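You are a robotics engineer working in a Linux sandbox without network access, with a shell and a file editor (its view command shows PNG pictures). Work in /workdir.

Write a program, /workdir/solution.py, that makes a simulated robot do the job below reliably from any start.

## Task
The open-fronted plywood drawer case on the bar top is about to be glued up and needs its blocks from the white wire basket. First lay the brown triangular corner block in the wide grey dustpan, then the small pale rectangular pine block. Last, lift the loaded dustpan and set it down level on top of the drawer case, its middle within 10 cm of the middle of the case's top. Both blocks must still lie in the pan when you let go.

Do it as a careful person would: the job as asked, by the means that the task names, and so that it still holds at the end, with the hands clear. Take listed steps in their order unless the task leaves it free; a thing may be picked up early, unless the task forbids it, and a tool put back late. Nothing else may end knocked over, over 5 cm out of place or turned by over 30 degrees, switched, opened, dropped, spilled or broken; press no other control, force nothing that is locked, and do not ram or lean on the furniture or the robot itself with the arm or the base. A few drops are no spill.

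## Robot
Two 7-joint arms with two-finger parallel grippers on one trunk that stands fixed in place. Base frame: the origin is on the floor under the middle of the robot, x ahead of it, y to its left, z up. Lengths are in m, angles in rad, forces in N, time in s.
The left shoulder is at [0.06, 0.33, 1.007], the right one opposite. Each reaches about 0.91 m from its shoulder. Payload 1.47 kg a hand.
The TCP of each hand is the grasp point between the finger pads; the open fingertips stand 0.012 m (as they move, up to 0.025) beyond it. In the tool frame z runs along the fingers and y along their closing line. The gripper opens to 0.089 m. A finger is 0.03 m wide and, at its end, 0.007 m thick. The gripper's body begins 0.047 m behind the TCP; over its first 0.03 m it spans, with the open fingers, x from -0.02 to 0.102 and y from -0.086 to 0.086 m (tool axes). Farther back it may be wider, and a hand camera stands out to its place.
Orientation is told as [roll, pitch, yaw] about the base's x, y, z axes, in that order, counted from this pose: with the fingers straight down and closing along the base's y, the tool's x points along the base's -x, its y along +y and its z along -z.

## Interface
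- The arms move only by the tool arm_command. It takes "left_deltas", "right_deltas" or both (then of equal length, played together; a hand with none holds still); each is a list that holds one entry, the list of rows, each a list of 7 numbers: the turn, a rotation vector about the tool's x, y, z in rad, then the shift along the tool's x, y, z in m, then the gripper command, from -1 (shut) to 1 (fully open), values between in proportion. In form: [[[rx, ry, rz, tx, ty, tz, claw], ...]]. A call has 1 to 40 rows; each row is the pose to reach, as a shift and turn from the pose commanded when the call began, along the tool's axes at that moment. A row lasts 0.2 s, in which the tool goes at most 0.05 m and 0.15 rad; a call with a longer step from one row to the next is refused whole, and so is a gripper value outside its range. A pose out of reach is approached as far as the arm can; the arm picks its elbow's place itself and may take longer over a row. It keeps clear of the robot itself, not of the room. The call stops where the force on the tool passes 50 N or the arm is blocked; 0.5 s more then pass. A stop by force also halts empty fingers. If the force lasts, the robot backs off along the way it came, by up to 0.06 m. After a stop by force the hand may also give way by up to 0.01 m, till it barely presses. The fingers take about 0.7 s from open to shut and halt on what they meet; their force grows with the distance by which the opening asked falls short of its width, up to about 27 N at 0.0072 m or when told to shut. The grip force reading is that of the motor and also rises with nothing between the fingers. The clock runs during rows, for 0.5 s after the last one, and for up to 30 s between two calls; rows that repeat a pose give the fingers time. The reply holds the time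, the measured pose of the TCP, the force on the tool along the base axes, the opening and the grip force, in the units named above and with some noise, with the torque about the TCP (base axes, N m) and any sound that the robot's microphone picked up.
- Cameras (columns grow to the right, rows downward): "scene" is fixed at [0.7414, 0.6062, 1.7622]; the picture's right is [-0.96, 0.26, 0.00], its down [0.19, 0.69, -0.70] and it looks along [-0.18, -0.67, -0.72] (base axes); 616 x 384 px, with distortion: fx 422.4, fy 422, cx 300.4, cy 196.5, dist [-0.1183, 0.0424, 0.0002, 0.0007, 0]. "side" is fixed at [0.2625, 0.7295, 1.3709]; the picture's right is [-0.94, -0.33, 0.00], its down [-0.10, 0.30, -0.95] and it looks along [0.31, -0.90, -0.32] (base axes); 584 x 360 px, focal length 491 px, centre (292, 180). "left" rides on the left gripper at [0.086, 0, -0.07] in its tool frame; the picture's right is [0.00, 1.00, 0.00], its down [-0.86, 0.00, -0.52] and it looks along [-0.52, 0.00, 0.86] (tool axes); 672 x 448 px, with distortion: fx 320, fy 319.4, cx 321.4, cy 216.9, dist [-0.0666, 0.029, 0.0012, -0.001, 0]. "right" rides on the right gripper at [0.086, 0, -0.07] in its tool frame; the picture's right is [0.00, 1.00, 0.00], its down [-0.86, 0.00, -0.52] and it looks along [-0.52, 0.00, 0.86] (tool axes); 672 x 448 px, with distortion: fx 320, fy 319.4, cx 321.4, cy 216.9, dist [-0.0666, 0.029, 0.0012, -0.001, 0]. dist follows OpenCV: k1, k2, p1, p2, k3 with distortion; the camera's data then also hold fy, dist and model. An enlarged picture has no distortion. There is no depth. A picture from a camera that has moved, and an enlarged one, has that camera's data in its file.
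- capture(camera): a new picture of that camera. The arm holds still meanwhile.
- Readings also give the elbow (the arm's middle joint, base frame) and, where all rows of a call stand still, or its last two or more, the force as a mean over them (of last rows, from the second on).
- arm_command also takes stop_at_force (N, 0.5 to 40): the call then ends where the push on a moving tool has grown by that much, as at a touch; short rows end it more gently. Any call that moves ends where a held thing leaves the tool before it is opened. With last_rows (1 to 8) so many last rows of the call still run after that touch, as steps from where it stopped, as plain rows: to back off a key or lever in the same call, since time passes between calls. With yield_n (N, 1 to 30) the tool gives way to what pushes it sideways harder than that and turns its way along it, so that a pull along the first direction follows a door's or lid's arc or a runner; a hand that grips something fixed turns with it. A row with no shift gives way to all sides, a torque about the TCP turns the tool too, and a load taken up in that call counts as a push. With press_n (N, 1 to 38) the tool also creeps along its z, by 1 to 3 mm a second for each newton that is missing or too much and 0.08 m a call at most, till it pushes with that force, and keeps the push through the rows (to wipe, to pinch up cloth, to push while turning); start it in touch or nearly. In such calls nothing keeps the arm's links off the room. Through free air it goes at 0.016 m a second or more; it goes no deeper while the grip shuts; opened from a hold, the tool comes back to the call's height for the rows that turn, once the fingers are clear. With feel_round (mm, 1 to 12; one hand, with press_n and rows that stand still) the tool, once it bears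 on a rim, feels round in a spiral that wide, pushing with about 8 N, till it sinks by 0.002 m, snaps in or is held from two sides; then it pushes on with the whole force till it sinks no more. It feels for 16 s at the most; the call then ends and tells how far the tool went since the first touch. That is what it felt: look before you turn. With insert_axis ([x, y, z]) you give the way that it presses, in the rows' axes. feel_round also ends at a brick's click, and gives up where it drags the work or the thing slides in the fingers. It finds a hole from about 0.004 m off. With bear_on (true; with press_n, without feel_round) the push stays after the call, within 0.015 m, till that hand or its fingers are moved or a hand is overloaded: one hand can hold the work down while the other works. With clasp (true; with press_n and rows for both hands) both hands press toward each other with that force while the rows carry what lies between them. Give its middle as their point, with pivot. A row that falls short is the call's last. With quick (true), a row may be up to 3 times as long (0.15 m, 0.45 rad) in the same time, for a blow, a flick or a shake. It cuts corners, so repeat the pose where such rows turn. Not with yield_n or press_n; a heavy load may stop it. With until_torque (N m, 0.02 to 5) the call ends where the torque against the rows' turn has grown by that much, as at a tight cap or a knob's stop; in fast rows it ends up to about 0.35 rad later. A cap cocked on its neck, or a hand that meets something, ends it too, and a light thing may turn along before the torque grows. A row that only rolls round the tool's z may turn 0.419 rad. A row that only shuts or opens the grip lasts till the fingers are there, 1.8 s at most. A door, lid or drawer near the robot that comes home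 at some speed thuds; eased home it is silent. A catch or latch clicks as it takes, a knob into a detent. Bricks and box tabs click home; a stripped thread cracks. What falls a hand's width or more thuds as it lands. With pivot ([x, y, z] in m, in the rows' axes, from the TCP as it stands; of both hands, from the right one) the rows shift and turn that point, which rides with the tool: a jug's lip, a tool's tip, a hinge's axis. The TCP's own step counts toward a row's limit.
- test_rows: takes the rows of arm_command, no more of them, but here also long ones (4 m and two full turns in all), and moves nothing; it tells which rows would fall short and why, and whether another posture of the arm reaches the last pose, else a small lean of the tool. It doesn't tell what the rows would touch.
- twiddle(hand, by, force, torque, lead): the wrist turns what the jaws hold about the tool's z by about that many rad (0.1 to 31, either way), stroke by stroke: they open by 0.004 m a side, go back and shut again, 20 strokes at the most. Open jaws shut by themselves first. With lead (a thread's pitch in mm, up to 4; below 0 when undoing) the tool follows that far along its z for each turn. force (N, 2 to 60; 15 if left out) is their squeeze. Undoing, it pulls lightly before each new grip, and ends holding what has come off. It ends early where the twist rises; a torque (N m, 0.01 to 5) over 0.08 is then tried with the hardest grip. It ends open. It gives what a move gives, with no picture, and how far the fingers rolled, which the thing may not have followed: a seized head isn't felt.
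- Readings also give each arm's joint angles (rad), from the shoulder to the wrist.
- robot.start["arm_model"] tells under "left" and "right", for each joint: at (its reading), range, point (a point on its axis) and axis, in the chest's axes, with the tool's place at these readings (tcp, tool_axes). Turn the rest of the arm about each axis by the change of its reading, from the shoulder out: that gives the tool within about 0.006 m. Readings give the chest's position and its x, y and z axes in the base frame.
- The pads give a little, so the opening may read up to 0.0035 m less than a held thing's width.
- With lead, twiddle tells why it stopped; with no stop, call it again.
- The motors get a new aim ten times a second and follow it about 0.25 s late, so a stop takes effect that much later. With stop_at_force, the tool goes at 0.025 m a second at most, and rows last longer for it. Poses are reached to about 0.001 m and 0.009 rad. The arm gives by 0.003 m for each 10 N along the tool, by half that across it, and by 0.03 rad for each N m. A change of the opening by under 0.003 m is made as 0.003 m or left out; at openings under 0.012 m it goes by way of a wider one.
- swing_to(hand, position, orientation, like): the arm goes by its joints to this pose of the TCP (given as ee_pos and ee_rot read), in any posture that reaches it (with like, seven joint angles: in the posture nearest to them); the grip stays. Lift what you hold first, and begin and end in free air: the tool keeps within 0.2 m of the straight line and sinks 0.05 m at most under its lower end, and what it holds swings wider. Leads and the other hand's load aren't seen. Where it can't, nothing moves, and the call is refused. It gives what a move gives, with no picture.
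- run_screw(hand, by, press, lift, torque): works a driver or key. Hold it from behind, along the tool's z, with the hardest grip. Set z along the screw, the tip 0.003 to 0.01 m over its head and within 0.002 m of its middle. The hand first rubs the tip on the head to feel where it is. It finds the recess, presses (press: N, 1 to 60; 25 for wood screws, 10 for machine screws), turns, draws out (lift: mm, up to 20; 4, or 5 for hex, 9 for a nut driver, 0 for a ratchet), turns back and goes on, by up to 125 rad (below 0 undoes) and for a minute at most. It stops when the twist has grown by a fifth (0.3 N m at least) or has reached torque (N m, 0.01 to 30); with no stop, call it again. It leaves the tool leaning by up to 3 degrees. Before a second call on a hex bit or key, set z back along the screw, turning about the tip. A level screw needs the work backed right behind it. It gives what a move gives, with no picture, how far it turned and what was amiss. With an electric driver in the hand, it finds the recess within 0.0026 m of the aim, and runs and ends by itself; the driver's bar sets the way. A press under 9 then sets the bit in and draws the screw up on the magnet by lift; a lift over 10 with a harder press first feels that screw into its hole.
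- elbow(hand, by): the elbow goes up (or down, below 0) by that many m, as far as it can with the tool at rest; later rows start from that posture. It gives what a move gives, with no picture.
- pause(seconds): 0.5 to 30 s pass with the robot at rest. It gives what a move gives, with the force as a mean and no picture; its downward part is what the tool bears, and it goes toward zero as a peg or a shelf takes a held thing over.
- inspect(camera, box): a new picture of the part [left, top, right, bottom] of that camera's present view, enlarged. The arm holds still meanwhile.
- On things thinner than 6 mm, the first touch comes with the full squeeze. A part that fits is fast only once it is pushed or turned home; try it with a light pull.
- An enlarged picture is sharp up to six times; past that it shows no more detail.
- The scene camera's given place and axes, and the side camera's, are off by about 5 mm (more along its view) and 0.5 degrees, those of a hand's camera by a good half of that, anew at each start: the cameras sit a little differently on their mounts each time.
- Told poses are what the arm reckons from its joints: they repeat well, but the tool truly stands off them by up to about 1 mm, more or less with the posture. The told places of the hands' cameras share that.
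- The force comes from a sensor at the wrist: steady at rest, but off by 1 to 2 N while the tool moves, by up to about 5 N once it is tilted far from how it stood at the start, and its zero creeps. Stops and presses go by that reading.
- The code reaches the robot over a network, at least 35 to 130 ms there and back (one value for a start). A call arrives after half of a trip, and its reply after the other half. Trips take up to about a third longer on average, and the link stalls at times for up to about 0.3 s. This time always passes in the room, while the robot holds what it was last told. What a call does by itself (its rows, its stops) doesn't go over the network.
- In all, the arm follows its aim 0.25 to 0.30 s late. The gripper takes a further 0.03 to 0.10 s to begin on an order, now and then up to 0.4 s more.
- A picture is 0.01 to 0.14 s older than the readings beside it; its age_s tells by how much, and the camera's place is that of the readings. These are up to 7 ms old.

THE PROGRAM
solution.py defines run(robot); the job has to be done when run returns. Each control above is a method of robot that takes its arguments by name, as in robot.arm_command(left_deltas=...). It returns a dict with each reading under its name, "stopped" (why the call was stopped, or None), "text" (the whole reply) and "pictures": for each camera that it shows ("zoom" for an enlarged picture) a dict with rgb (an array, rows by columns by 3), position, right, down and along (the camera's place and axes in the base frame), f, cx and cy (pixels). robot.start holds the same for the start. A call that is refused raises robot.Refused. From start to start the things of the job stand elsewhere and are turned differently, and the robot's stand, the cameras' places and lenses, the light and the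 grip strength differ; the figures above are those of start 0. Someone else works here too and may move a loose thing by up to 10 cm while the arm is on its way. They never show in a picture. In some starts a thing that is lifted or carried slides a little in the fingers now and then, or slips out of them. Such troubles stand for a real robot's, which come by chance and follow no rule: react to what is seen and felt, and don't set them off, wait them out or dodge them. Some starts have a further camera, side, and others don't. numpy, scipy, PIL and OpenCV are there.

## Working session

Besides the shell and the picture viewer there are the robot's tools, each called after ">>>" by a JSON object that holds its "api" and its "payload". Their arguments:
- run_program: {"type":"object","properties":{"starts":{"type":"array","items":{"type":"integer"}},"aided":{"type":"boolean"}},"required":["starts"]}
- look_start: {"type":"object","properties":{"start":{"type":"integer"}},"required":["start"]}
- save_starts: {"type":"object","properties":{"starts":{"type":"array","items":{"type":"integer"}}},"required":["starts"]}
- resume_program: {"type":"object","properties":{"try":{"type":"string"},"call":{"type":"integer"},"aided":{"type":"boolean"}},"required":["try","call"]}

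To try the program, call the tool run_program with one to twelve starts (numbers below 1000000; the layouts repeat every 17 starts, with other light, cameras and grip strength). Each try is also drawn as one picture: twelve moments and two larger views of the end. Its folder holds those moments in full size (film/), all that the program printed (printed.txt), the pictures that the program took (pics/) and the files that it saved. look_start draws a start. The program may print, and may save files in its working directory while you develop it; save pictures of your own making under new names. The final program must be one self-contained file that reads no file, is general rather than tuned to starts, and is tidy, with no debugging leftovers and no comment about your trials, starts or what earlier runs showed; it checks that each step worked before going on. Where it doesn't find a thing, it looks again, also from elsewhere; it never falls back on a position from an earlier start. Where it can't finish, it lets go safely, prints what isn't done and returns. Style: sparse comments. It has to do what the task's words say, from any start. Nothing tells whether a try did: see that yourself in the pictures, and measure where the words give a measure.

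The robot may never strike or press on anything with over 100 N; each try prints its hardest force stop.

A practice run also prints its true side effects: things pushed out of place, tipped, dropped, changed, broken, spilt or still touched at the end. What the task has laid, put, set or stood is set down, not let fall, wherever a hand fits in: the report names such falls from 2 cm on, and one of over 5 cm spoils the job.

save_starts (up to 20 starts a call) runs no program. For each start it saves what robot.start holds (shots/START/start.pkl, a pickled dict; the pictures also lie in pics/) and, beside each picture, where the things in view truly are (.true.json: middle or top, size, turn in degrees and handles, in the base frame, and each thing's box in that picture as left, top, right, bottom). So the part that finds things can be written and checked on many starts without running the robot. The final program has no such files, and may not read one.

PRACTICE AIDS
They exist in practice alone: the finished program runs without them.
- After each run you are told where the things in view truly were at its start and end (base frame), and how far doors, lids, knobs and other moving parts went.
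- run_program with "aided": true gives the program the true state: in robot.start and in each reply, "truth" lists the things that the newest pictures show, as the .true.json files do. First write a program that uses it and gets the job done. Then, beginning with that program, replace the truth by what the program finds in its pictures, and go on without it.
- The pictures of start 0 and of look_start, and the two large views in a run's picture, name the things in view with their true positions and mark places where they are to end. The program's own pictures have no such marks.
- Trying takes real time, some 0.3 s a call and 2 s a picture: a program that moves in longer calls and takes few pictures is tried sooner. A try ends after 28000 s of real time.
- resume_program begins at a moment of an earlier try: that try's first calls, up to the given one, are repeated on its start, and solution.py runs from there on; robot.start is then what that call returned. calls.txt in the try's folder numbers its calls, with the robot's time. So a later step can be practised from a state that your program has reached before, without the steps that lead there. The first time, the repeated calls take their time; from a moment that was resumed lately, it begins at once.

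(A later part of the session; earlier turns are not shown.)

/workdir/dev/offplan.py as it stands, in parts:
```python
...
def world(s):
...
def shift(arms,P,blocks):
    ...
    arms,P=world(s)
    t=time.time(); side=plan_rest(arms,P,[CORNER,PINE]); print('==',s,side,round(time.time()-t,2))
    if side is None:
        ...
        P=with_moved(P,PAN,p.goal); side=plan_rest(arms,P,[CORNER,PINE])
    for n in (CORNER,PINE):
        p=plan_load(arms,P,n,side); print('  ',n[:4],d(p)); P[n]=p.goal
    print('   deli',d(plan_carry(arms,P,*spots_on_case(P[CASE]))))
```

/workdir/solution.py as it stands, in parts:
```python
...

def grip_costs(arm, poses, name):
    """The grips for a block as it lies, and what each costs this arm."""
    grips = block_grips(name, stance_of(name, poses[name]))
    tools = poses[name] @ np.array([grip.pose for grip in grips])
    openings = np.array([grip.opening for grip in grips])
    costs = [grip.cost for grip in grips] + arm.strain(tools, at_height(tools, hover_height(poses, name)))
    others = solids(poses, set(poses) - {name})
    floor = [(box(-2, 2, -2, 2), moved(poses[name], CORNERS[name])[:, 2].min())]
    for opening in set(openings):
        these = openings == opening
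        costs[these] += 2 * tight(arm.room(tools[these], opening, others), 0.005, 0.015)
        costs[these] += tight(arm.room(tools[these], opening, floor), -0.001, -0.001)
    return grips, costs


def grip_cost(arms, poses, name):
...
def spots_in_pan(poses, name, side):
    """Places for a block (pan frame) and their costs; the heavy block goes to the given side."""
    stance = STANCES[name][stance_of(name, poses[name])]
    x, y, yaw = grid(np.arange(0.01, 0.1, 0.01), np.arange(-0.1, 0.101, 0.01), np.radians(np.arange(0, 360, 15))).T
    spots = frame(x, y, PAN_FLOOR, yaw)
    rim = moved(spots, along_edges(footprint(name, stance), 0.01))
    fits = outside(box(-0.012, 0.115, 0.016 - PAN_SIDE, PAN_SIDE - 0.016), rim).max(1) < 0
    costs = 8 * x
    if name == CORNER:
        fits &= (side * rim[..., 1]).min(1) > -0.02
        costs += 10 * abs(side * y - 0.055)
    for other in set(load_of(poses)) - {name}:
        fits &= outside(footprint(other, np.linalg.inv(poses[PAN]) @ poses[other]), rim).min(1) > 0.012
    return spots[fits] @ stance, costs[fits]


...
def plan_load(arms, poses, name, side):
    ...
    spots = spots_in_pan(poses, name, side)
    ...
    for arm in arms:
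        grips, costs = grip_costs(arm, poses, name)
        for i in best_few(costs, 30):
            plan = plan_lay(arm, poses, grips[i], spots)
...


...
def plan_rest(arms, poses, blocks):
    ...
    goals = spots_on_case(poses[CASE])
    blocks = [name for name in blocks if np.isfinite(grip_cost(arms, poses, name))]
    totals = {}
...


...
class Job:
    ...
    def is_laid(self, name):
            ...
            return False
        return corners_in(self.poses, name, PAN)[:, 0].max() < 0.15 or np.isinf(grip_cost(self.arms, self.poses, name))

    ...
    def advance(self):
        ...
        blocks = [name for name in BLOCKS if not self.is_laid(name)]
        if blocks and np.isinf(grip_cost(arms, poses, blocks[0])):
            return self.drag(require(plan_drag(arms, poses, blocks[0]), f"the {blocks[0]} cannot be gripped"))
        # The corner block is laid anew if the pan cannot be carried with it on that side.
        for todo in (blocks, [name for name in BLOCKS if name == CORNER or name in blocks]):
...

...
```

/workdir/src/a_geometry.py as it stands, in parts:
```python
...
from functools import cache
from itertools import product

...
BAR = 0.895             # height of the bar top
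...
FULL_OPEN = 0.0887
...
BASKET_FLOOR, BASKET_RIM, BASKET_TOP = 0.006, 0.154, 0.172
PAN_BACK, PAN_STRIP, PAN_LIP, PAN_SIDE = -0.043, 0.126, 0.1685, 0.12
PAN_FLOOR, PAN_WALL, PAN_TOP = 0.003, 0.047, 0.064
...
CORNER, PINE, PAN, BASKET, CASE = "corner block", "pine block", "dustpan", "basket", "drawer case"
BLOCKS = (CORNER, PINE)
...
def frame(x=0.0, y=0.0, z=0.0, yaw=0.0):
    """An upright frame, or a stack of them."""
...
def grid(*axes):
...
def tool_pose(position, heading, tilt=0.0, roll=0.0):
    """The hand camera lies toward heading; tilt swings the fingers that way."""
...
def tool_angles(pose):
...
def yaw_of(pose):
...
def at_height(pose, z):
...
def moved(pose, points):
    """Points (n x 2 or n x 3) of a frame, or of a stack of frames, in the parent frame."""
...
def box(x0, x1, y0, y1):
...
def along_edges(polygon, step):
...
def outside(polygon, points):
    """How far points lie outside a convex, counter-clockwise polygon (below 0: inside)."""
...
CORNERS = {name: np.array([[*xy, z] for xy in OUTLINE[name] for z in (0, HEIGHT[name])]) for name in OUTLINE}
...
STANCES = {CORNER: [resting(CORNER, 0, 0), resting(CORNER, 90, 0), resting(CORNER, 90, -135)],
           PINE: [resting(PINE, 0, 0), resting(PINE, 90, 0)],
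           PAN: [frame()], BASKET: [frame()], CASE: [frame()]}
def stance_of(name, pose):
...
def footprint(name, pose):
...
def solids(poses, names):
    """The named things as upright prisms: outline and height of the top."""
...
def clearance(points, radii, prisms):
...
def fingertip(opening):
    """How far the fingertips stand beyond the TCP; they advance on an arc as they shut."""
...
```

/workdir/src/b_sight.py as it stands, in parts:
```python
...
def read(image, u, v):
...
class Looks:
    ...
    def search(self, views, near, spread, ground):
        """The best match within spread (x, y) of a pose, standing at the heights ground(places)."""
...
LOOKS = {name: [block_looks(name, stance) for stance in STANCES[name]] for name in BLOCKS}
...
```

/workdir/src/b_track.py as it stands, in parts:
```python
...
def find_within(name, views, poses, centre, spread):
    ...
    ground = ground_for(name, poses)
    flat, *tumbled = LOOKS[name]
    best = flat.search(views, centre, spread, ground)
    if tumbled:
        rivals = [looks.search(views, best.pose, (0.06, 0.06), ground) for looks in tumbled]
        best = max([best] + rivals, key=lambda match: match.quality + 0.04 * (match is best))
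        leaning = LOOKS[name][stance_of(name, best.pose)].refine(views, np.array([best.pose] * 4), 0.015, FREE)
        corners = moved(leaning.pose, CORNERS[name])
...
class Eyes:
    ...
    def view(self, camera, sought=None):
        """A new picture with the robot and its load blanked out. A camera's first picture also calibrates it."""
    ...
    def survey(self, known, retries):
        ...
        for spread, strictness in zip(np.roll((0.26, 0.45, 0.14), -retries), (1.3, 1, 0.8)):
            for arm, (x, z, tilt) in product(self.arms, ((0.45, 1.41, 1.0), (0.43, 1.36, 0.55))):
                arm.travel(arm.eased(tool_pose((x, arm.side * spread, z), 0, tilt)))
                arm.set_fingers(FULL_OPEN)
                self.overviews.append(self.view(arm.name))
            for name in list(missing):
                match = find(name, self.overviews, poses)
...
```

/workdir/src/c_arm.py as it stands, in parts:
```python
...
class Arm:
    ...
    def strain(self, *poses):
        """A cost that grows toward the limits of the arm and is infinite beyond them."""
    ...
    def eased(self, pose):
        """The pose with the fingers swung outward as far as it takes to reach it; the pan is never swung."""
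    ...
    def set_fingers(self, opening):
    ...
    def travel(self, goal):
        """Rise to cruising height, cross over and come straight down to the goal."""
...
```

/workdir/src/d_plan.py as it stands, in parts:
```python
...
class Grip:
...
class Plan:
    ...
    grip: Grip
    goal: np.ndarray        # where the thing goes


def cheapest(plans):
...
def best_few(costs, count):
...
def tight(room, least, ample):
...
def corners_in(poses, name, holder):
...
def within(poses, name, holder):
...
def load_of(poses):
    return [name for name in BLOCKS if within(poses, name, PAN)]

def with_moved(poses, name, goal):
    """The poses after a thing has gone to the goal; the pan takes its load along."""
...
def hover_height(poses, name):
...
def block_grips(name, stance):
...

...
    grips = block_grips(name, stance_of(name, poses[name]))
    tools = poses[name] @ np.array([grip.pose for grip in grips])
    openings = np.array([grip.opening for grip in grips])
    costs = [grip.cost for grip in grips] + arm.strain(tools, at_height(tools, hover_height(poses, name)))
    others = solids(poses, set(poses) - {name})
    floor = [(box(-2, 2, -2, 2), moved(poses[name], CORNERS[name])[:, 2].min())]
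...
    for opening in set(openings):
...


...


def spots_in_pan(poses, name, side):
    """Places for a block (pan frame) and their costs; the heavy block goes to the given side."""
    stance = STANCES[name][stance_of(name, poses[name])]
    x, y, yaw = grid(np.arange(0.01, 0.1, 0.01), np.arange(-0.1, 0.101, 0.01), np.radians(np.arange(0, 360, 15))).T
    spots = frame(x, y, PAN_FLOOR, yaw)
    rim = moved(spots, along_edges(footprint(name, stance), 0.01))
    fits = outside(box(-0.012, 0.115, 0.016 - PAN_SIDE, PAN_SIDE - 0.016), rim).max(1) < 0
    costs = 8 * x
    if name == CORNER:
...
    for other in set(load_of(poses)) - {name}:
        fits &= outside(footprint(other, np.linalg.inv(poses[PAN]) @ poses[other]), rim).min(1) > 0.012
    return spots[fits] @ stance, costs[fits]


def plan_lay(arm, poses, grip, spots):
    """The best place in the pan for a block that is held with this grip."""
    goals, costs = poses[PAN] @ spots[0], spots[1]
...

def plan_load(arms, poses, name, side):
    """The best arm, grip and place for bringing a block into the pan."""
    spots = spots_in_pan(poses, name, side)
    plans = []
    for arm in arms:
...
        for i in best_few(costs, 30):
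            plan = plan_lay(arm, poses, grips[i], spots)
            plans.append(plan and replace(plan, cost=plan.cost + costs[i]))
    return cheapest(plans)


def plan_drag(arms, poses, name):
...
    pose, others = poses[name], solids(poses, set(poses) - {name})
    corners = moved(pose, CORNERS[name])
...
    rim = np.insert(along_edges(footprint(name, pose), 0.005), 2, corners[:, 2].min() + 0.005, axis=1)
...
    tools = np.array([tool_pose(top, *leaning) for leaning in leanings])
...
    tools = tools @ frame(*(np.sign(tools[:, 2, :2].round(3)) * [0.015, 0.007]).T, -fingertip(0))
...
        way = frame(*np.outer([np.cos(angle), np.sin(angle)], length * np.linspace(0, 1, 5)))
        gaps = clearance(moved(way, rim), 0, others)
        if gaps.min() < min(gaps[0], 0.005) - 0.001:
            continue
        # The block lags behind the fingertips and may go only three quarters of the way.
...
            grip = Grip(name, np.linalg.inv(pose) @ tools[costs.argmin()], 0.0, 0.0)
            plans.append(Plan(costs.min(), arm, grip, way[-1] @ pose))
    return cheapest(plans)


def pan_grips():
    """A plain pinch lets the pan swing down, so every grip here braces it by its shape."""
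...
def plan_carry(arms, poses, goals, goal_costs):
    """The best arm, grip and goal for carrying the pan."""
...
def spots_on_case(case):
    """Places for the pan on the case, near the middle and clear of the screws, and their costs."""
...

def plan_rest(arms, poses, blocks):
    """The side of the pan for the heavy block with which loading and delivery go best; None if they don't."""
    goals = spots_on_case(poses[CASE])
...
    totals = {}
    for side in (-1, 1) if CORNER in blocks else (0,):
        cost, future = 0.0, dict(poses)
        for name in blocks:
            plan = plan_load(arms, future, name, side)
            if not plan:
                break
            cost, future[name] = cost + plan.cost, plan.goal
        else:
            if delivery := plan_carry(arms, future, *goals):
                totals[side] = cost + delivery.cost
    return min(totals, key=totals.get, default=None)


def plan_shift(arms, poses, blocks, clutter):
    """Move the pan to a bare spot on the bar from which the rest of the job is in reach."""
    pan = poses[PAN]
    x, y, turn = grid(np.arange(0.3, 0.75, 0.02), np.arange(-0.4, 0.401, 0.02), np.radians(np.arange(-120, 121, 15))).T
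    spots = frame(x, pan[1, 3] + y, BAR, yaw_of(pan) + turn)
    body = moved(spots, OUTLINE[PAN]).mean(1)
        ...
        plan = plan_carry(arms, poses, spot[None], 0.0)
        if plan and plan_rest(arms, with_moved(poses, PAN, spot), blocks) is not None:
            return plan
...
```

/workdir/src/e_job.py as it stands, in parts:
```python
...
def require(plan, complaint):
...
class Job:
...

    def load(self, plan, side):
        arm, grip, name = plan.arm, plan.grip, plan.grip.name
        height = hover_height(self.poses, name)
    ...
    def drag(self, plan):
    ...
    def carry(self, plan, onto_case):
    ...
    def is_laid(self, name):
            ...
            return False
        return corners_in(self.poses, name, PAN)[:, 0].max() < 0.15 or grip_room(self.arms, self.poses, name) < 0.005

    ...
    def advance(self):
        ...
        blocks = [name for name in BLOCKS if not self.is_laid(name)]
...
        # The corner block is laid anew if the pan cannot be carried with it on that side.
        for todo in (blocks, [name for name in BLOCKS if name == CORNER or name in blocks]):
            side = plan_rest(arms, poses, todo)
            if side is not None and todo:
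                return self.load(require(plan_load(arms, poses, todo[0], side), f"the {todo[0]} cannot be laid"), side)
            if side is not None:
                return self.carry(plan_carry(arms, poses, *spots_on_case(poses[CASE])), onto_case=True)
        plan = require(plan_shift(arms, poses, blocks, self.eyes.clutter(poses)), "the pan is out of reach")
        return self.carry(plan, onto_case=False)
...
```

```bash
cd /workdir && python3 - <<'E'
p='/workdir/src/d_plan.py'; s=open(p).read()
a=s.index('def grip_costs'); b=s.index('def spots_in_pan')
s=s[:a]+'''def rated_grips(arm, poses, name):
    """The grips for a block as it lies, what each costs this arm, and the room that it leaves around the hand."""
    grips = block_grips(name, stance_of(name, poses[name]))
    tools = poses[name] @ np.array([grip.pose for grip in grips])
    openings = np.array([grip.opening for grip in grips])
    costs = [grip.cost for grip in grips] + arm.strain(tools, at_height(tools, hover_height(poses, name)))
    others = solids(poses, set(poses) - {name})
    floor = [(box(-2, 2, -2, 2), moved(poses[name], CORNERS[name])[:, 2].min())]
    rooms = np.full(len(grips), -1.0)
    for opening in set(openings):
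        these = (openings == opening) & np.isfinite(costs)
        these[these] = arm.room(tools[these], opening, floor) > -0.001
        rooms[these] = arm.room(tools[these], opening, others)
    return grips, costs, rooms


def grip_room(arms, poses, name):
    """The most room that any grip for a block leaves; below 0, none fits."""
    return max(rated_grips(arm, poses, name)[2].max() for arm in arms)


'''+s[b:]
s=s.replace('''        fits &= (side * rim[..., 1]).min(1) > -0.02
        costs += 10 * abs(side * y - 0.055)''','''        fits &= side * y > 0.015
        costs += 10 * abs(side * y - 0.055) + 60 * np.maximum((-side * rim[..., 1]).max(1) - 0.02, 0)''')
s=s.replace('''        grips, costs = grip_costs(arm, poses, name)
''','''        grips, costs, rooms = rated_grips(arm, poses, name)
        costs += 2 * tight(rooms, 0, 0.015) + 6 * tight(rooms, 0, 0.005)
''')
a=s.index('def plan_drag'); b=s.index('def pan_grips')
s=s[:a]+'''def plan_drag(arms, poses, name):
    """Draw a block, with the shut fingers on its top, to where there is more room to grip it."""
    pose, others = poses[name], solids(poses, set(poses) - {name})
    corners = moved(pose, CORNERS[name])
    top = corners[corners[:, 2] > corners[:, 2].max() - 0.01].mean(0)
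    rim = np.insert(along_edges(footprint(name, pose), 0.005), 2, corners[:, 2].min() + 0.005, axis=1)
    leanings = np.radians(grid(np.arange(0, 360, 15), (-30, -15, 0, 15, 30), np.arange(-42, 43, 6)))
    tools = np.array([tool_pose(top, *leaning) for leaning in leanings])
    # The lowest edge of the fingertips goes over the middle of the top, or the block would tip.
    tools = tools @ frame(*(np.sign(tools[:, 2, :2].round(3)) * [0.015, 0.007]).T, -fingertip(0))
    room_now, plans = grip_room(arms, poses, name), []
    starts = [4 * abs(leanings[:, 1:]).sum(1) + 2 * tight(arm.room(tools, 0.0, others), 0.002, 0.012)
              + arm.strain(tools, at_height(tools, hover_height(poses, name))) for arm in arms]
    for length, angle in grid([0.012, 0.025, 0.04, 0.06], np.radians(np.arange(0, 360, 30))):
        way = frame(*np.outer([np.cos(angle), np.sin(angle)], length * np.linspace(0, 1, 5)))
        gaps = clearance(moved(way, rim), 0, others)
        if gaps.min() < min(gaps[0], 0.005) - 0.001:
            continue
        # The block lags behind the fingertips and may go only three quarters of the way.
        room = min(grip_room(arms, with_moved(poses, name, shift @ pose), name) for shift in way[3:])
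        for arm, costs in zip(arms, starts) if room > room_now + 0.002 else []:
            ends = way[-1] @ tools
            costs = (costs + 20 * length + 5 * tight(room, -1, 0.015) + arm.strain(ends)
                     + 2 * tight(arm.room(ends, 0.0, others), 0.002, 0.012))
            grip = Grip(name, np.linalg.inv(pose) @ tools[costs.argmin()], 0.0, 0.0)
            plans.append(Plan(costs.min(), arm, grip, way[-1] @ pose))
    return cheapest(plans)


'''+s[b:]
s=s.replace("if np.isfinite(grip_cost(arms, poses, name))]","if grip_room(arms, poses, name) >= 0]")
open(p,'w').write(s)
p='/workdir/src/e_job.py'; s=open(p).read()
s=s.replace("or np.isinf(grip_cost(self.arms, self.poses, name))","or grip_room(self.arms, self.poses, name) < 0.005")
s=s.replace('''        if blocks and np.isinf(grip_cost(arms, poses, blocks[0])):
            return self.drag(require(plan_drag(arms, poses, blocks[0]), f"the {blocks[0]} cannot be gripped"))
''','''        if blocks and (room := grip_room(arms, poses, blocks[0])) < 0.005:
            plan = plan_drag(arms, poses, blocks[0])
            if plan or room < 0:
                return self.drag(require(plan, f"the {blocks[0]} cannot be gripped"))
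''')
open(p,'w').write(s)
E
grep -n grip_cost src/*.py
cat > dev/dropmap.py <<'E'
import sys; exec(open('/workdir/dev/offplan.py').read().split("if __name__")[0])
from multiprocessing import Pool
FL={BASKET:BASKET_FLOOR,PAN:PAN_FLOOR}
def sample(seed):
    r=np.random.default_rng(seed); s=r.choice([0,1,2,3,4,5,6,7,8,9,10,12,13,14,15,16]); arms,P=world(s)
    if plan_rest(arms,P,list(BLOCKS)) is None: P=with_moved(P,PAN,shift(arms,P,list(BLOCKS)).goal)
    n=BLOCKS[int(r.random()<0.35)]; side=plan_rest(arms,P,list(BLOCKS))
    if n==PINE: P[CORNER]=plan_load(arms,P,CORNER,side).goal
    a=P[n][:2,3].copy(); b=moved(P[PAN],np.array([[0.05,0]]))[0]; st=0 if r.random()<0.65 else r.integers(1,len(STANCES[n]))
    while True:
        xy=a+(b-a)*r.uniform(-0.1,1.1)+r.normal(size=2)*0.05; z=BAR
        if xy[0]<P[BASKET][0,3]-0.14: continue
        for h in FL:
            if outside(footprint(h,P[h]),xy)<0: z=BAR+FL[h]
        pose=frame(*xy,z,r.uniform(0,7))@STANCES[n][st]
        rim=np.insert(along_edges(footprint(n,pose),0.003),2,z+0.003,axis=1)
        if clearance(rim,0,solids(P,set(P)-{n}))>0: break
    P[n]=pose; return s,arms,P,n,st
def laid(arms,P,n): return within(P,n,PAN) and (corners_in(P,n,PAN)[:,0].max()<0.15 or grip_room(arms,P,n)<0.005)
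def one(seed):
    s,arms,P,n,st=sample(seed); log=[]; where='basket' if within(P,n,BASKET) else 'pan' if within(P,n,PAN) else 'bar'; P0=dict(P); t=time.time()
    for step in range(9):
        blocks=[b for b in BLOCKS if not laid(arms,P,b)]
        if blocks and (room:=grip_room(arms,P,blocks[0]))<0.005:
            p=plan_drag(arms,P,blocks[0])
            if p: P[blocks[0]]=P[blocks[0]]+0.85*(p.goal-P[blocks[0]]); log.append('drag'); continue
            if room<0: log.append(f'NOGRIP {blocks[0]} {room:.3f}'); break
        for todo in (blocks,[b for b in BLOCKS if b==CORNER or b in blocks]):
            side=plan_rest(arms,P,todo)
            if side is not None: break
        if side is None:
            p=shift(arms,P,blocks)
            if not p: log.append('NOSHIFT'); break
            P=with_moved(P,PAN,p.goal); log.append('shift'); continue
        if not todo: log.append('ok'); break
        p=plan_load(arms,P,todo[0],side)
        if not p: log.append('NOLAY'); break
        P[todo[0]]=p.goal; log.append(todo[0][:4])
    h=BASKET if where=='basket' else PAN; rel=np.linalg.inv(P0[h])@P0[n]@np.linalg.inv(STANCES[n][st])
    return seed,int(s),n[:4],int(st),where,np.round(rel[:2,3],3).tolist(),round(np.degrees(yaw_of(rel))),log,round(time.time()-t)
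if __name__=='__main__':
    seeds=range(int(sys.argv[1]),int(sys.argv[2])) if sys.argv[1]!='-' else list(map(int,sys.argv[2:]))
    with Pool(2) as p: R=p.map(one,seeds,chunksize=2)
    bad=[r for r in R if r[7][-1]!='ok']; print(len(bad),'of',len(R),'drags',np.bincount([r[7].count('drag') for r in R]),'shifts',sum('shift' in r[7] for r in R),'maxtime',max(r[8] for r in R))
    for r in bad: print(*r)
E
export OMP_NUM_THREADS=1 OPENBLAS_NUM_THREADS=1; time python3 dev/dropmap.py 0 100
```

```text
2 of 100 drags [80 20] shifts 4 maxtime 10
5 10 corn 0 basket [-0.046, -0.044] 0 ['drag', 'NOSHIFT'] 10
7 16 corn 2 pan [0.035, -0.022] -138 ['NOSHIFT'] 2
real	3m1.698s
user	5m47.981s
sys	0m2.049s
```

```bash
cd /workdir && python3 dev/w.py rgb,grey 022_start58:84 022_start57:10
```

```text
(no output)
```

View /workdir/dev/m1.png

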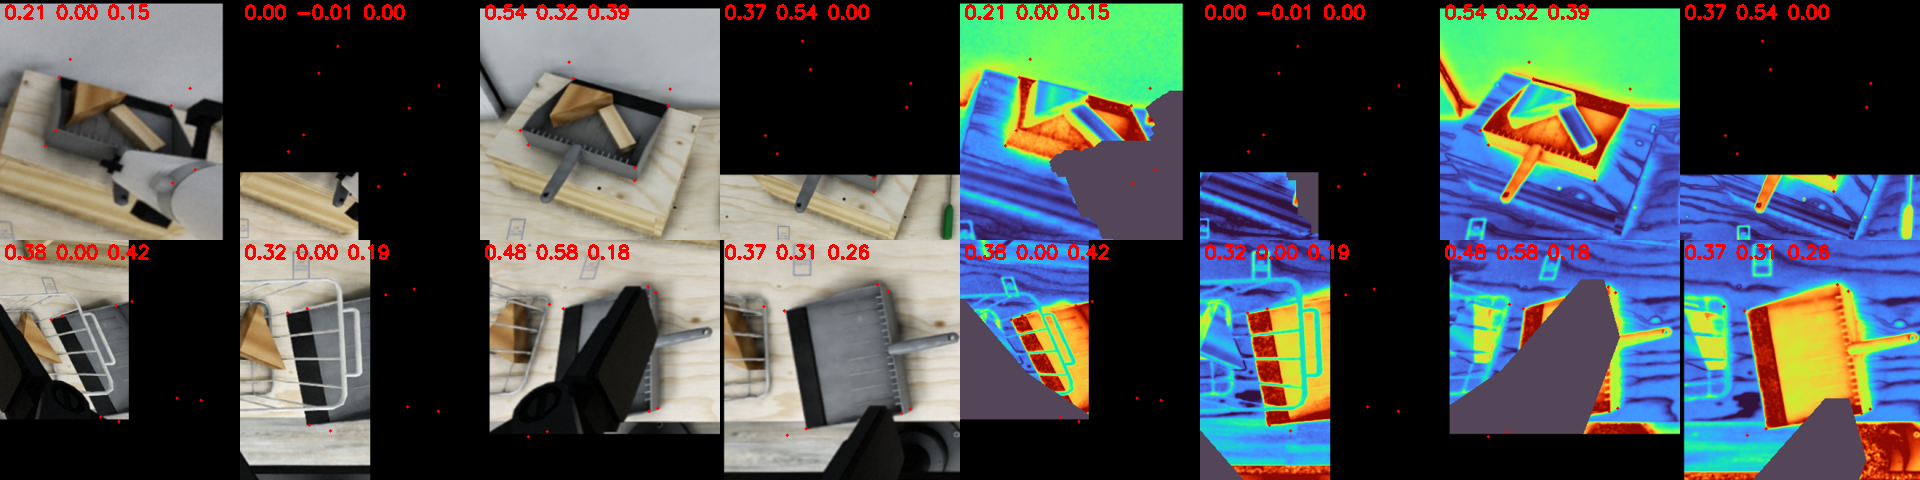

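```bash
cd /workdir && python3 - <<'E'
p='/workdir/src/b_track.py'; s=open(p).read()
s=s.replace('''    flat, *tumbled = LOOKS[name]
    best = flat.search(views, centre, spread, ground)
    if tumbled:
        rivals = [looks.search(views, best.pose, (0.06, 0.06), ground) for looks in tumbled]
        best = max([best] + rivals, key=lambda match: match.quality + 0.04 * (match is best))
''','''    matches = [looks.search(views, centre, spread, ground) for looks in LOOKS[name]]
    best = max(matches, key=lambda match: match.quality + 0.04 * (match is matches[0]))
    if name in BLOCKS:
''')
s=s.replace('''            for arm, (x, z, tilt) in product(self.arms, ((0.45, 1.41, 1.0), (0.43, 1.36, 0.55))):
                arm.travel(arm.eased(tool_pose((x, arm.side * spread, z), 0, tilt)))
                arm.set_fingers(FULL_OPEN)
                self.overviews.append(self.view(arm.name))
''','''            for x, z, tilt in ((0.45, 1.41, 1.0), (0.43, 1.36, 0.55)):
                for arm in sorted(self.arms, key=lambda arm: arm.pose[2, 3]):
                    arm.travel(arm.eased(tool_pose((x, arm.side * spread, z), 0, tilt)))
                    arm.set_fingers(FULL_OPEN)
                self.overviews += [self.view(arm.name) for arm in self.arms]
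''')
open(p,'w').write(s)
E
cat > dev/dd.py <<'E'
import sys; exec(open('/workdir/dev/dropmap.py').read().split("if __name__")[0])
for seed in map(int,sys.argv[1:]):
    s,arms,P,n,st=sample(seed); print('seed',seed,'layout',s,n,st,'pan',np.round(P[PAN][:2,3],2),round(np.degrees(yaw_of(P[PAN]))))
    while grip_room(arms,P,n)<0.005 and (p:=plan_drag(arms,P,n)): P[n]=P[n]+0.85*(p.goal-P[n]); print(' drag',d(p))
    for b in BLOCKS:
      for arm in arms:
        g,c,r=rated_grips(arm,P,b); ok=np.flatnonzero(r>=0); print(' ',b,arm.name,len(ok),sorted({tuple(np.round(np.degrees(tool_angles(P[b]@g[i].pose))[:2]).astype(int).tolist()) for i in ok})[:12])
    for side in (-1,1):
        F=dict(P)
        for b in BLOCKS:
            print('  side',side,b,len(spots_in_pan(F,b,side)[0]),end=' '); p=plan_load(arms,F,b,side); print(d(p))
            if not p: break
            F[b]=p.goal
        else: print('  deli',d(plan_carry(arms,F,*spots_on_case(P[CASE]))))
E
python3 dev/dd.py 5 7
```

```text
Traceback (most recent call last):
  File "/workdir/dev/dd.py", line 1, in <module>
    import sys; exec(open('/workdir/dev/dropmap.py').read().split("if __name__")[0])
                ~~~~^^^^^^^^^^^^^^^^^^^^^^^^^^^^^^^^^^^^^^^^^^^^^^^^^^^^^^^^^^^^^^^^
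  File "<string>", line 1
    import sys; exec(open('/workdir/dev/offplan.py').read().split("
                                                                  ^
SyntaxError: unterminated string literal (detected at line 1)
```

```bash
cd /workdir && sed -i '1s/split("if __name__")/split("\\nif __name__")/' dev/dd.py && python3 dev/dd.py 5 7
```

```text
seed 5 layout 10 corner block 0 pan [ 0.56 -0.26] 90
 drag left c1.53 grip [-0.018 -0.018  0.063] [-45.   0. -12.] goal [0.546 0.133 0.901] 0
  corner block left 18 [(-45, -20), (-45, -15), (-45, -10), (-45, -5), (-45, 0)]
  corner block right 0 []
  pine block left 78 [(0, -15), (0, -10), (0, -5), (0, 0), (0, 5), (0, 10), (0, 15), (0, 20), (0, 25), (0, 30)]
  pine block right 0 []
  side -1 corner block 138 left c7.54 grip [-0.025 -0.025  0.025] [-45. -20.  -0.] goal [ 0.574 -0.221  0.898] -150
  side -1 pine block 2 None
  side 1 corner block 138 left c4.68 grip [-0.025 -0.025  0.025] [-45. -15.   0.] goal [ 0.522 -0.208  0.898] -105
  side 1 pine block 62 None
seed 7 layout 16 corner block 2 pan [ 0.45 -0.2 ] -100
  corner block left 128 [(-58, 10), (-58, 15), (-58, 20), (-58, 25), (-58, 30), (-58, 35), (-58, 40)]
  corner block right 600 [(-58, -30), (-58, -25), (-58, -20), (-58, -15), (-58, -10), (-58, -5), (-58, 0), (-58, 5), (-58, 10), (-58, 15), (-58, 20), (-58, 25)]
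  pine block left 74 [(1, -20), (1, -15), (1, -10), (1, -5), (1, 0), (1, 5), (1, 10), (1, 15), (1, 20), (1, 25), (1, 30)]
  pine block right 0 []
  side -1 corner block 100 right c1.95 grip [-0.026 -0.026  0.019] [-45.  -0.  90.] goal [ 0.423 -0.251  0.898] 20
  side -1 pine block 20 None
  side 1 corner block 100 right c1.96 grip [-0.026 -0.026  0.019] [-45.  -0.  90.] goal [ 0.482 -0.261  0.898] 20
  side 1 pine block 2 None
```

```bash
cd /workdir && python3 - <<'E'
p='/workdir/src/d_plan.py'; s=open(p).read()
s=s.replace('''    goal: np.ndarray        # where the thing goes
''','''    goal: np.ndarray        # where the thing goes
    side: int = 0           # side of the pan that a block is meant for
''')
s=s.replace("return [name for name in BLOCKS if within(poses, name, PAN)]","return [name for name in BLOCKS if name in poses and within(poses, name, PAN)]")
s=s.replace('''    """Places for a block (pan frame) and their costs; the heavy block goes to the given side."""''','''    """Places for a block (pan frame) and their costs; a side, if given, is binding for the heavy block."""''')
s=s.replace('''    costs = 8 * x
    if name == CORNER:
        fits &= side * y > 0.015
        costs += 10 * abs(side * y - 0.055) + 60 * np.maximum((-side * rim[..., 1]).max(1) - 0.02, 0)''','''    costs = 8 * x + 10 * abs(side * y - 0.055)
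    if name == CORNER:
        fits &= side * y > 0.015
        costs += 60 * np.maximum((-side * rim[..., 1]).max(1) - 0.02, 0)''')
a=s.index('def plan_load'); b=s.index('def plan_drag')
s=s[:a]+'''def plan_load(arms, poses, name, side, future):
    """The best arm, grip and place for bringing a block into the pan, which is to hold what the future has in it."""
    future = {**future, name: poses[name]}
    spots = spots_in_pan(future, name, side)
    plans = []
    for arm in arms:
        grips, costs, rooms = rated_grips(arm, poses, name)
        costs += 2 * tight(rooms, 0, 0.015) + 6 * tight(rooms, 0, 0.005)
        for i in best_few(costs, 30):
            plan = plan_lay(arm, future, grips[i], spots)
            plans.append(plan and replace(plan, cost=plan.cost + costs[i], side=side))
    return cheapest(plans)


'''+s[b:]
a=s.index('def plan_rest'); b=s.index('def plan_shift')
s=s[:a]+'''def plan_rest(arms, poses, blocks):
    """The first step of the best way to load the blocks and deliver the pan, if there is a way."""
    blocks = [name for name in blocks if grip_room(arms, poses, name) >= 0]
    options = []
    # If no room is left for the second block, it gets the first choice of place.
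    for order in permutations(blocks):
        for side in (-1, 1) if CORNER in blocks else (0,):
            steps, future = {}, {name: pose for name, pose in poses.items() if name not in blocks}
            for name in order:
                steps[name] = plan_load(arms, poses, name, side if name == CORNER else -side, future)
                if not steps[name]:
                    break
                future[name] = steps[name].goal
            else:
                steps[PAN] = plan_carry(arms, future, *spots_on_case(poses[CASE]))
            if all(steps.values()):
                options.append(replace(steps[[*blocks, PAN][0]], cost=sum(step.cost for step in steps.values())))
        if options:
            return cheapest(options)
    return None


'''+s[b:]
s=s.replace("if plan and plan_rest(arms, with_moved(poses, PAN, spot), blocks) is not None:","if plan and plan_rest(arms, with_moved(poses, PAN, spot), blocks):")
open(p,'w').write(s)
p='/workdir/src/a_geometry.py'; s=open(p).read()
s=s.replace("from itertools import product","from itertools import permutations, product"); open(p,'w').write(s)
p='/workdir/src/e_job.py'; s=open(p).read()
s=s.replace('''    def load(self, plan, side):
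        arm, grip, name = plan.arm, plan.grip, plan.grip.name''','''    def load(self, plan):
        arm, grip, name, side = plan.arm, plan.grip, plan.grip.name, plan.side''')
s=s.replace('''            side = plan_rest(arms, poses, todo)
            if side is not None and todo:
                return self.load(require(plan_load(arms, poses, todo[0], side), f"the {todo[0]} cannot be laid"), side)
            if side is not None:
                return self.carry(plan_carry(arms, poses, *spots_on_case(poses[CASE])), onto_case=True)
''','''            if plan := plan_rest(arms, poses, todo):
                return self.load(plan) if todo else self.carry(plan, onto_case=True)
''')
open(p,'w').write(s)

p='/workdir/dev/dropmap.py'; s=open(p).read()
s=s.replace("side=plan_rest(arms,P,list(BLOCKS))\n    if n==PINE: P[CORNER]=plan_load(arms,P,CORNER,side).goal","first=plan_rest(arms,P,list(BLOCKS))\n    if n==PINE: P[CORNER]=first.goal")
s=s.replace("p=plan_load(arms,P,todo[0],side)","p=side")
open(p,'w').write(s)
p='/workdir/dev/offplan.py'; s=open(p).read()
s=s.replace("print('==',s,side,round","print('==',s,side and side.side,round").replace('''    for n in (CORNER,PINE):
        p=plan_load(arms,P,n,side);''','''    for n in (CORNER,PINE):
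        p=plan_rest(arms,P,list(BLOCKS)[n==PINE:]);''')
open(p,'w').write(s)
E
export OMP_NUM_THREADS=1 OPENBLAS_NUM_THREADS=1; python3 dev/offplan.py | grep -c 'deli [lr]'; python3 dev/dropmap.py - 5 7;  time python3 dev/dropmap.py 100 360
```

```text
16
2 of 2 drags [1 1] shifts 0 maxtime 16
5 10 corn 0 basket [-0.046, -0.044] 0 ['drag', 'NOSHIFT'] 16
7 16 corn 2 pan [0.035, -0.022] -138 ['NOSHIFT'] 3
4 of 260 drags [215  44   1] shifts 6 maxtime 23
148 1 corn 2 pan [0.048, -0.025] 170 ['NOSHIFT'] 4
183 16 corn 2 bar [-0.202, 0.019] 98 ['NOGRIP corner block -0.004'] 2
292 16 corn 2 bar [-0.222, 0.019] 101 ['drag', 'NOGRIP corner block -0.006'] 6
351 9 corn 0 bar [0.092, -0.17] -115 ['NOGRIP corner block -0.004'] 0
real	7m48.600s
user	15m12.759s
sys	0m5.226s
```

```bash
cd /workdir && sed -i 's/p=plan_load(arms,F,b,side)/p=plan_load(arms,P,b,side if b==CORNER else -side,F)/; s/        F=dict(P)/        F={k:v for k,v in P.items() if k not in BLOCKS}/; s/for b in BLOCKS:\n            print/X/; s/spots_in_pan(F,b,side)/spots_in_pan({**F,b:P[b]},b,side)/' dev/dd.py && python3 - <<'E'
s=open('/workdir/dev/dd.py').read()
s=s.replace("for side in (-1,1):","for side,order in product((-1,1),permutations(BLOCKS)):").replace("        for b in BLOCKS:\n            print('  side'","        for b in order:\n            print('  side'")
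open('/workdir/dev/dd.py','w').write(s)
E
python3 dev/dd.py 5 7 | cut -c1-150; python3 dev/dd.py 351 183 | head -12 | cut -c1-200
```

```text
seed 5 layout 10 corner block 0 pan [ 0.56 -0.26] 90
 drag left c1.53 grip [-0.018 -0.018  0.063] [-45.   0. -12.] goal [0.546 0.133 0.901] 0
  corner block left 18 [(-45, -20), (-45, -15), (-45, -10), (-45, -5), (-45, 0)]
  corner block right 0 []
  pine block left 78 [(0, -15), (0, -10), (0, -5), (0, 0), (0, 5), (0, 10), (0, 15), (0, 20), (0, 25), (0, 30)]
  pine block right 0 []
  side -1 corner block 138 left c7.54 grip [-0.025 -0.025  0.025] [-45. -20.  -0.] goal [ 0.574 -0.221  0.898] -150
  side -1 pine block 2 None
  side -1 pine block 792 left c2.25 grip [0.   0.   0.03] [ 0. 15.  0.] goal [ 0.51  -0.198  0.898] -45
  side -1 corner block 29 None
  side 1 corner block 138 left c4.68 grip [-0.025 -0.025  0.025] [-45. -15.   0.] goal [ 0.522 -0.208  0.898] -105
  side 1 pine block 62 None
  side 1 pine block 792 left c3.25 grip [0.   0.   0.03] [ 0. 15.  0.] goal [ 0.51  -0.198  0.898] -45
  side 1 corner block 0 None
seed 7 layout 16 corner block 2 pan [ 0.45 -0.2 ] -100
  corner block left 128 [(-58, 10), (-58, 15), (-58, 20), (-58, 25), (-58, 30), (-58, 35), (-58, 40)]
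  corner block right 600 [(-58, -30), (-58, -25), (-58, -20), (-58, -15), (-58, -10), (-58, -5), (-58, 0), (-58, 5), (-58, 10), (-58, 15), (-58, 20), 
  pine block left 74 [(1, -20), (1, -15), (1, -10), (1, -5), (1, 0), (1, 5), (1, 10), (1, 15), (1, 20), (1, 25), (1, 30)]
  pine block right 0 []
  side -1 corner block 100 right c1.95 grip [-0.026 -0.026  0.019] [-45.  -0.  90.] goal [ 0.423 -0.251  0.898] 20
  side -1 pine block 20 None
  side -1 pine block 792 left c2.46 grip [0.   0.   0.03] [ 0. 15.  0.] goal [ 0.446 -0.238  0.898] -40
  side -1 corner block 0 None
  side 1 corner block 100 right c1.96 grip [-0.026 -0.026  0.019] [-45.  -0.  90.] goal [ 0.482 -0.261  0.898] 20
  side 1 pine block 2 None
  side 1 pine block 792 left c1.94 grip [0.   0.   0.03] [ 0. 15.  0.] goal [ 0.395 -0.24   0.898] -55
  side 1 corner block 0 None
seed 351 layout 9 corner block 0 pan [ 0.55 -0.21] -174
  corner block left 0 []
  corner block right 0 []
  pine block left 70 [(0, -15), (0, -10), (0, -5), (0, 0), (0, 5), (0, 10), (0, 15), (0, 20), (0, 25)]
  pine block right 0 []
  side -1 corner block 138 None
  side -1 pine block 792 left c2.65 grip [0.   0.   0.03] [ 0. 15.  0.] goal [ 0.498 -0.196  0.898] -54
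  side -1 corner block 0 None
  side 1 corner block 138 None
  side 1 pine block 792 left c1.92 grip [0.   0.   0.03] [ 0. 15.  0.] goal [ 0.516 -0.174  0.898] -69
  side 1 corner block 17 None
seed 183 layout 16 corner block 2 pan [ 0.45 -0.2 ] -100
```

```bash
cd /workdir && cp src/d_plan.py dev/old/d_plan_perm.py && python3 - <<'E'
p='/workdir/src/d_plan.py'; s=open(p).read()
a=s.index('def spots_in_pan'); b=s.index('def plan_lay')
s=s[:a]+'''def spots_in_pan(poses, name, side):
    """Places for a block (pan frame) and their costs; the heavy block goes to the given side."""
    stance = STANCES[name][stance_of(name, poses[name])]
    x, y, yaw = grid(np.arange(0.01, 0.125, 0.01), np.arange(-0.1, 0.101, 0.01), np.radians(np.arange(0, 360, 15))).T
    spots = frame(x, y, PAN_FLOOR, yaw)
    rim = moved(spots, along_edges(footprint(name, stance), 0.01))
    fits = outside(box(-0.012, 0.14, 0.012 - PAN_SIDE, PAN_SIDE - 0.012), rim).max(1) < 0
    costs = 8 * x + 200 * np.maximum(outside(box(-1, 0.115, 0.016 - PAN_SIDE, PAN_SIDE - 0.016), rim).max(1), 0)
    if name == CORNER:
        fits &= side * y > 0.015
        costs += 10 * abs(side * y - 0.055) + 100 * np.maximum((-side * rim[..., 1]).max(1) - 0.02, 0)
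    for other in set(load_of(poses)) - {name}:
        gaps = outside(footprint(other, np.linalg.inv(poses[PAN]) @ poses[other]), rim).min(1)
        costs += tight(gaps, 0.007, 0.014)
    return spots[fits] @ stance, costs[fits]


'''+s[b:]
a=s.index('def plan_load'); b=s.index('def plan_drag')
s=s[:a]+'''def plan_load(arms, poses, name, side):
    """The best arm, grip and place for bringing a block into the pan."""
    spots = spots_in_pan(poses, name, side)
    plans = []
    for arm in arms:
        grips, costs, rooms = rated_grips(arm, poses, name)
        costs += 2 * tight(rooms, 0, 0.015) + 6 * tight(rooms, 0, 0.005)
        for i in best_few(costs, 30):
            plan = plan_lay(arm, poses, grips[i], spots)
            plans.append(plan and replace(plan, cost=plan.cost + costs[i], side=side))
    return cheapest(plans)


'''+s[b:]
a=s.index('def plan_rest'); b=s.index('def plan_shift')
s=s[:a]+'''def plan_rest(arms, poses, blocks):
    """The first step of the best way to load the blocks and deliver the pan, if there is a way."""
    blocks = [name for name in blocks if grip_room(arms, poses, name) >= 0]
    options = []
    for side in (-1, 1) if CORNER in blocks else (0,):
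        steps, future = [], dict(poses)
        for name in blocks:
            steps.append(plan_load(arms, future, name, side))
            if not steps[-1]:
                break
            future[name] = steps[-1].goal
        else:
            steps.append(plan_carry(arms, future, *spots_on_case(poses[CASE])))
        if all(steps):
            options.append(replace(steps[0], cost=sum(step.cost for step in steps)))
    return cheapest(options)


'''+s[b:]
s=s.replace("if name in poses and within(poses, name, PAN)]","if within(poses, name, PAN)]")
s=s.replace("# side of the pan that a block is meant for","# side of the pan that is meant for the heavy block")
open(p,'w').write(s)
p='/workdir/src/a_geometry.py'; s=open(p).read()
s=s.replace("from itertools import permutations, product","from itertools import product"); open(p,'w').write(s)
E
export OMP_NUM_THREADS=1 OPENBLAS_NUM_THREADS=1; python3 dev/offplan.py > dev/op.txt; grep -c 'deli [lr]' dev/op.txt; grep -A4 None dev/op.txt | cut -c1-130; python3 dev/dropmap.py - 5 7 148
```

```text
16
== 0 None 0.51
  shift [ 0.523 -0.42 ] 74 right c0.61 grip [-0.068  0.     0.04 ] [ 0. 45.  0.] goal [ 0.5   -0.26   0.895] 89 1.25
   corn left c6.01 grip [-0.025 -0.025  0.026] [-45.  25.  -0.] goal [ 0.543 -0.19   0.898] 14
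   pine left c3.27 grip [0.   0.   0.03] [ 0. 15.  0.] goal [ 0.441 -0.209  0.898] -61
   deli right c0.72 grip [-0.068  0.     0.04 ] [ 0. 45.  0.] goal [ 0.827 -0.103  1.035] 3
== 1 None 1.86
  shift [ 0.417 -0.456] -80 right c1.86 grip [-0.041 -0.032  0.033] [90. 10.  0.] goal [ 0.46  -0.356  0.895] 175 2.51
   corn right c5.04 grip [-0.025 -0.025  0.024] [135. -10.   0.] goal [ 0.403 -0.412  0.898] -170
   pine right c3.96 grip [-0.035  0.     0.029] [ 0. -5.  0.] goal [ 0.415 -0.292  0.898] 10
   deli right c2.03 grip [-0.041  0.038  0.035] [-90.  40.   0.] goal [ 0.813 -0.494  1.035] 87
--
== 5 None 1.07
  shift [ 0.507 -0.092] -83 right c1.53 grip [-0.041 -0.032  0.033] [90. 10.  0.] goal [ 0.48  -0.052  0.895] -8 3.35
   corn left c3.70 grip [-0.025 -0.025  0.023] [135.  -5.  -0.] goal [ 0.524 -0.109  0.898] -113
   pine left c2.54 grip [-0.03   0.     0.027] [ 0. -0.  0.] goal [ 0.536 -0.009  0.898] -38
   deli right c0.19 grip [-0.068  0.     0.04 ] [ 0. 45.  0.] goal [ 0.821 -0.076  1.035] -2
--
== 10 None 0.42
  shift [ 0.57  -0.378] 90 right c0.64 grip [-0.068  0.     0.04 ] [ 0. 45.  0.] goal [ 0.56  -0.258  0.895] 90 1.1
   corn left c7.07 grip [-0.025 -0.025  0.026] [-45.  25.  -0.] goal [ 0.602 -0.188  0.898] 15
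   pine left c3.63 grip [0.   0.   0.03] [ 0. 15.  0.] goal [ 0.5   -0.208  0.898] -60
   deli right c0.81 grip [-0.068  0.     0.04 ] [ 0. 45.  0.] goal [ 0.864 -0.245  1.035] -12
--
== 14 None 0.16
  shift [ 0.533 -0.248] -65 right c0.58 grip [-0.068  0.     0.04 ] [ 0. 45.  0.] goal [ 0.44  -0.108  0.895] -5 1.69
   corn left c4.11 grip [-0.025 -0.025  0.024] [135. -10.   0.] goal [ 0.492 -0.159  0.898] -95
   pine left c2.63 grip [-0.035  0.     0.029] [ 0. -5.  0.] goal [ 0.494 -0.063  0.898] -20
   deli right c0.16 grip [-0.068  0.     0.04 ] [ 0. 45.  0.] goal [ 0.848 -0.226  1.035] 5
1 of 3 drags [2 1] shifts 0 maxtime 4
7 16 corn 2 pan [0.035, -0.022] -138 ['NOSHIFT'] 3
```

```bash
cd /workdir && python3 - <<'E'
p='/workdir/src/d_plan.py'; s=open(p).read()
s=s.replace('''    fits = outside(box(-0.012, 0.14, 0.012 - PAN_SIDE, PAN_SIDE - 0.012), rim).max(1) < 0
    costs = 8 * x + 200 * np.maximum(outside(box(-1, 0.115, 0.016 - PAN_SIDE, PAN_SIDE - 0.016), rim).max(1), 0)
    if name == CORNER:
        fits &= side * y > 0.015
''','''    forward = np.maximum(rim[..., 0].max(1) - 0.115, 0)
    fits = outside(box(-0.012, 0.14, 0.014 - PAN_SIDE, PAN_SIDE - 0.014), rim).max(1) < 0
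    costs = 8 * x + 200 * forward
    if name == CORNER:
        fits &= (side * y > 0.015) & (forward == 0)
''')
open(p,'w').write(s)
E
export OMP_NUM_THREADS=1 OPENBLAS_NUM_THREADS=1; python3 dev/offplan.py > dev/op.txt; grep -c 'deli [lr]' dev/op.txt; awk '/==/{printf "\n%s %s: ",$2,$3} /shift/{printf "shift "} /corn|pine|deli/{printf "%s %s %s  ",$1,$2,$3}' dev/op.txt; echo; python3 dev/dropmap.py - 5 7 148
```

```text
16

0 None: shift corn left c6.01  pine left c3.27  deli right c0.72  
1 None: shift corn right c4.94  pine right c3.96  deli right c2.03  
2 1: corn left c3.83  pine left c2.89  deli right c1.06  
3 -1: corn left c4.48  pine left c3.52  deli left c1.56  
4 -1: corn left c3.16  pine left c2.08  deli left c0.17  
5 None: shift corn left c3.70  pine left c2.54  deli right c0.19  
6 1: corn left c4.96  pine left c3.45  deli right c0.86  
7 -1: corn left c6.76  pine left c4.27  deli right c0.74  
8 1: corn left c7.68  pine left c4.81  deli right c0.82  
9 1: corn left c8.31  pine left c5.37  deli right c3.21  
10 None: shift corn left c7.07  pine left c3.63  deli right c0.81  
12 -1: corn left c3.20  pine left c2.09  deli left c0.17  
13 -1: corn left c7.23  pine left c4.09  deli right c1.30  
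14 None: shift corn left c4.11  pine left c2.63  deli right c0.16  
15 1: corn right c5.06  pine right c3.67  deli right c1.53  
16 -1: corn left c7.04  pine left c4.99  deli right c1.78  
1 of 3 drags [2 1] shifts 1 maxtime 5
7 16 corn 2 pan [0.035, -0.022] -138 ['NOSHIFT'] 2
```

```bash
cd /workdir && sed -i 's/grid(\[0.012, 0.025, 0.04, 0.06\]/grid([0.012, 0.025, 0.04, 0.06, 0.1]/' src/d_plan.py && export OMP_NUM_THREADS=1 OPENBLAS_NUM_THREADS=1; python3 dev/dropmap.py - 183 292 351; sed -i 's/^_rng=\(.*\); _left=.*/_rng=\1; _left={CORNER:2,PINE:1,PAN:0}/' dev/dropwrap.py; dev/build.sh drop
```

```text
2 of 3 drags [1 1 1] shifts 1 maxtime 12
292 16 corn 2 bar [-0.222, 0.019] 101 ['drag', 'NOGRIP corner block -0.006'] 6
351 9 corn 0 bar [0.092, -0.17] -115 ['NOGRIP corner block -0.004'] 0
1352 solution.py
```

>>> {"api": "resume_program", "payload": {"try": "022_start60", "call": 59, "aided": true}}

```text
start 60: the program ran to its end; ended at 2404 s after 675 calls; force stops 0; side effects: corner block was dropped, not set down; corner block was let fall 19 cm into its place; picture: runs/023_start60/film.png
truly, at the start (base frame, m): corner block middle [0.55, 0.14, 0.92], turned -90.0 degrees; dustpan middle [0.55, -0.211, 0.927], turned -174.0 degrees; pine block middle [0.55, 0.28, 0.91], turned 0.0 degrees; plywood drawer case middle [0.885, -0.18, 0.965], turned -88.0 degrees; freezer basket middle [0.55, 0.21, 0.98], turned 0.0 degrees
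truly, at the end (base frame, m): corner block middle [0.652, -0.123, 0.895], turned -34.0 degrees; dustpan middle [0.549, -0.212, 0.927], turned -174.0 degrees; pine block middle [0.55, 0.278, 0.91], turned 0.0 degrees; plywood drawer case middle [0.885, -0.18, 0.965], turned -88.0 degrees
truly, parts that move: started screw slides from 0 (shut) to 16 (open) mm: 0.1 at the start, 0.1 to 0.1 on the way, 0.1 at the end; tape hook slides from 0 (shut) to 600 (open) mm: -0 at the start, -0 to -0 on the way, -0 at the end; tape measure lock slides from 0 (shut) to 13 (open) mm: 0 at the start, 0 to 0 on the way, 0 at the end; heavy program button slides from 0 (shut) to 2 (open) mm: -0 at the start, -0 to -0 on the way, -0 at the end; normal program button slides from 0 (shut) to 2 (open) mm: -0 at the start, -0 to -0 on the way, -0 at the end; eco program button slides from 0 (shut) to 2 (open) mm: -0 at the start, -0 to -0 on the way, -0 at the end; glass program button slides from 0 (shut) to 2 (open) mm: -0 at the start, -0 to -0 on the way, -0 at the end; rapid program button slides from 0 (shut) to 2 (open) mm: -0 at the start, -0 to -0 on the way, -0 at the end
[16] drag corner block
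[44] drag corner block
[72] drag corner block
[100] drag corner block
[128] drag corner block
[156] drag corner block
[184] drag corner block
[212] drag corner block
[240] drag corner block
[268] drag corner block
[296] drag corner block
[324] drag corner block
[352] drag corner block
[380] drag corner block
[408] drag corner block
[436] drag corner block
[464] drag corner block
[492] drag corner block
[520] drag corner block
[548] drag corner block
[576] drag corner block
[604] drag corner block
[641] Setback: the right hand met something on its way.
[673] Setback: TESTDROP corner block.
[675] Not done: the corner block is not in the pan; the pine block is not in the pan; the pan is not on the middle of the case.
```

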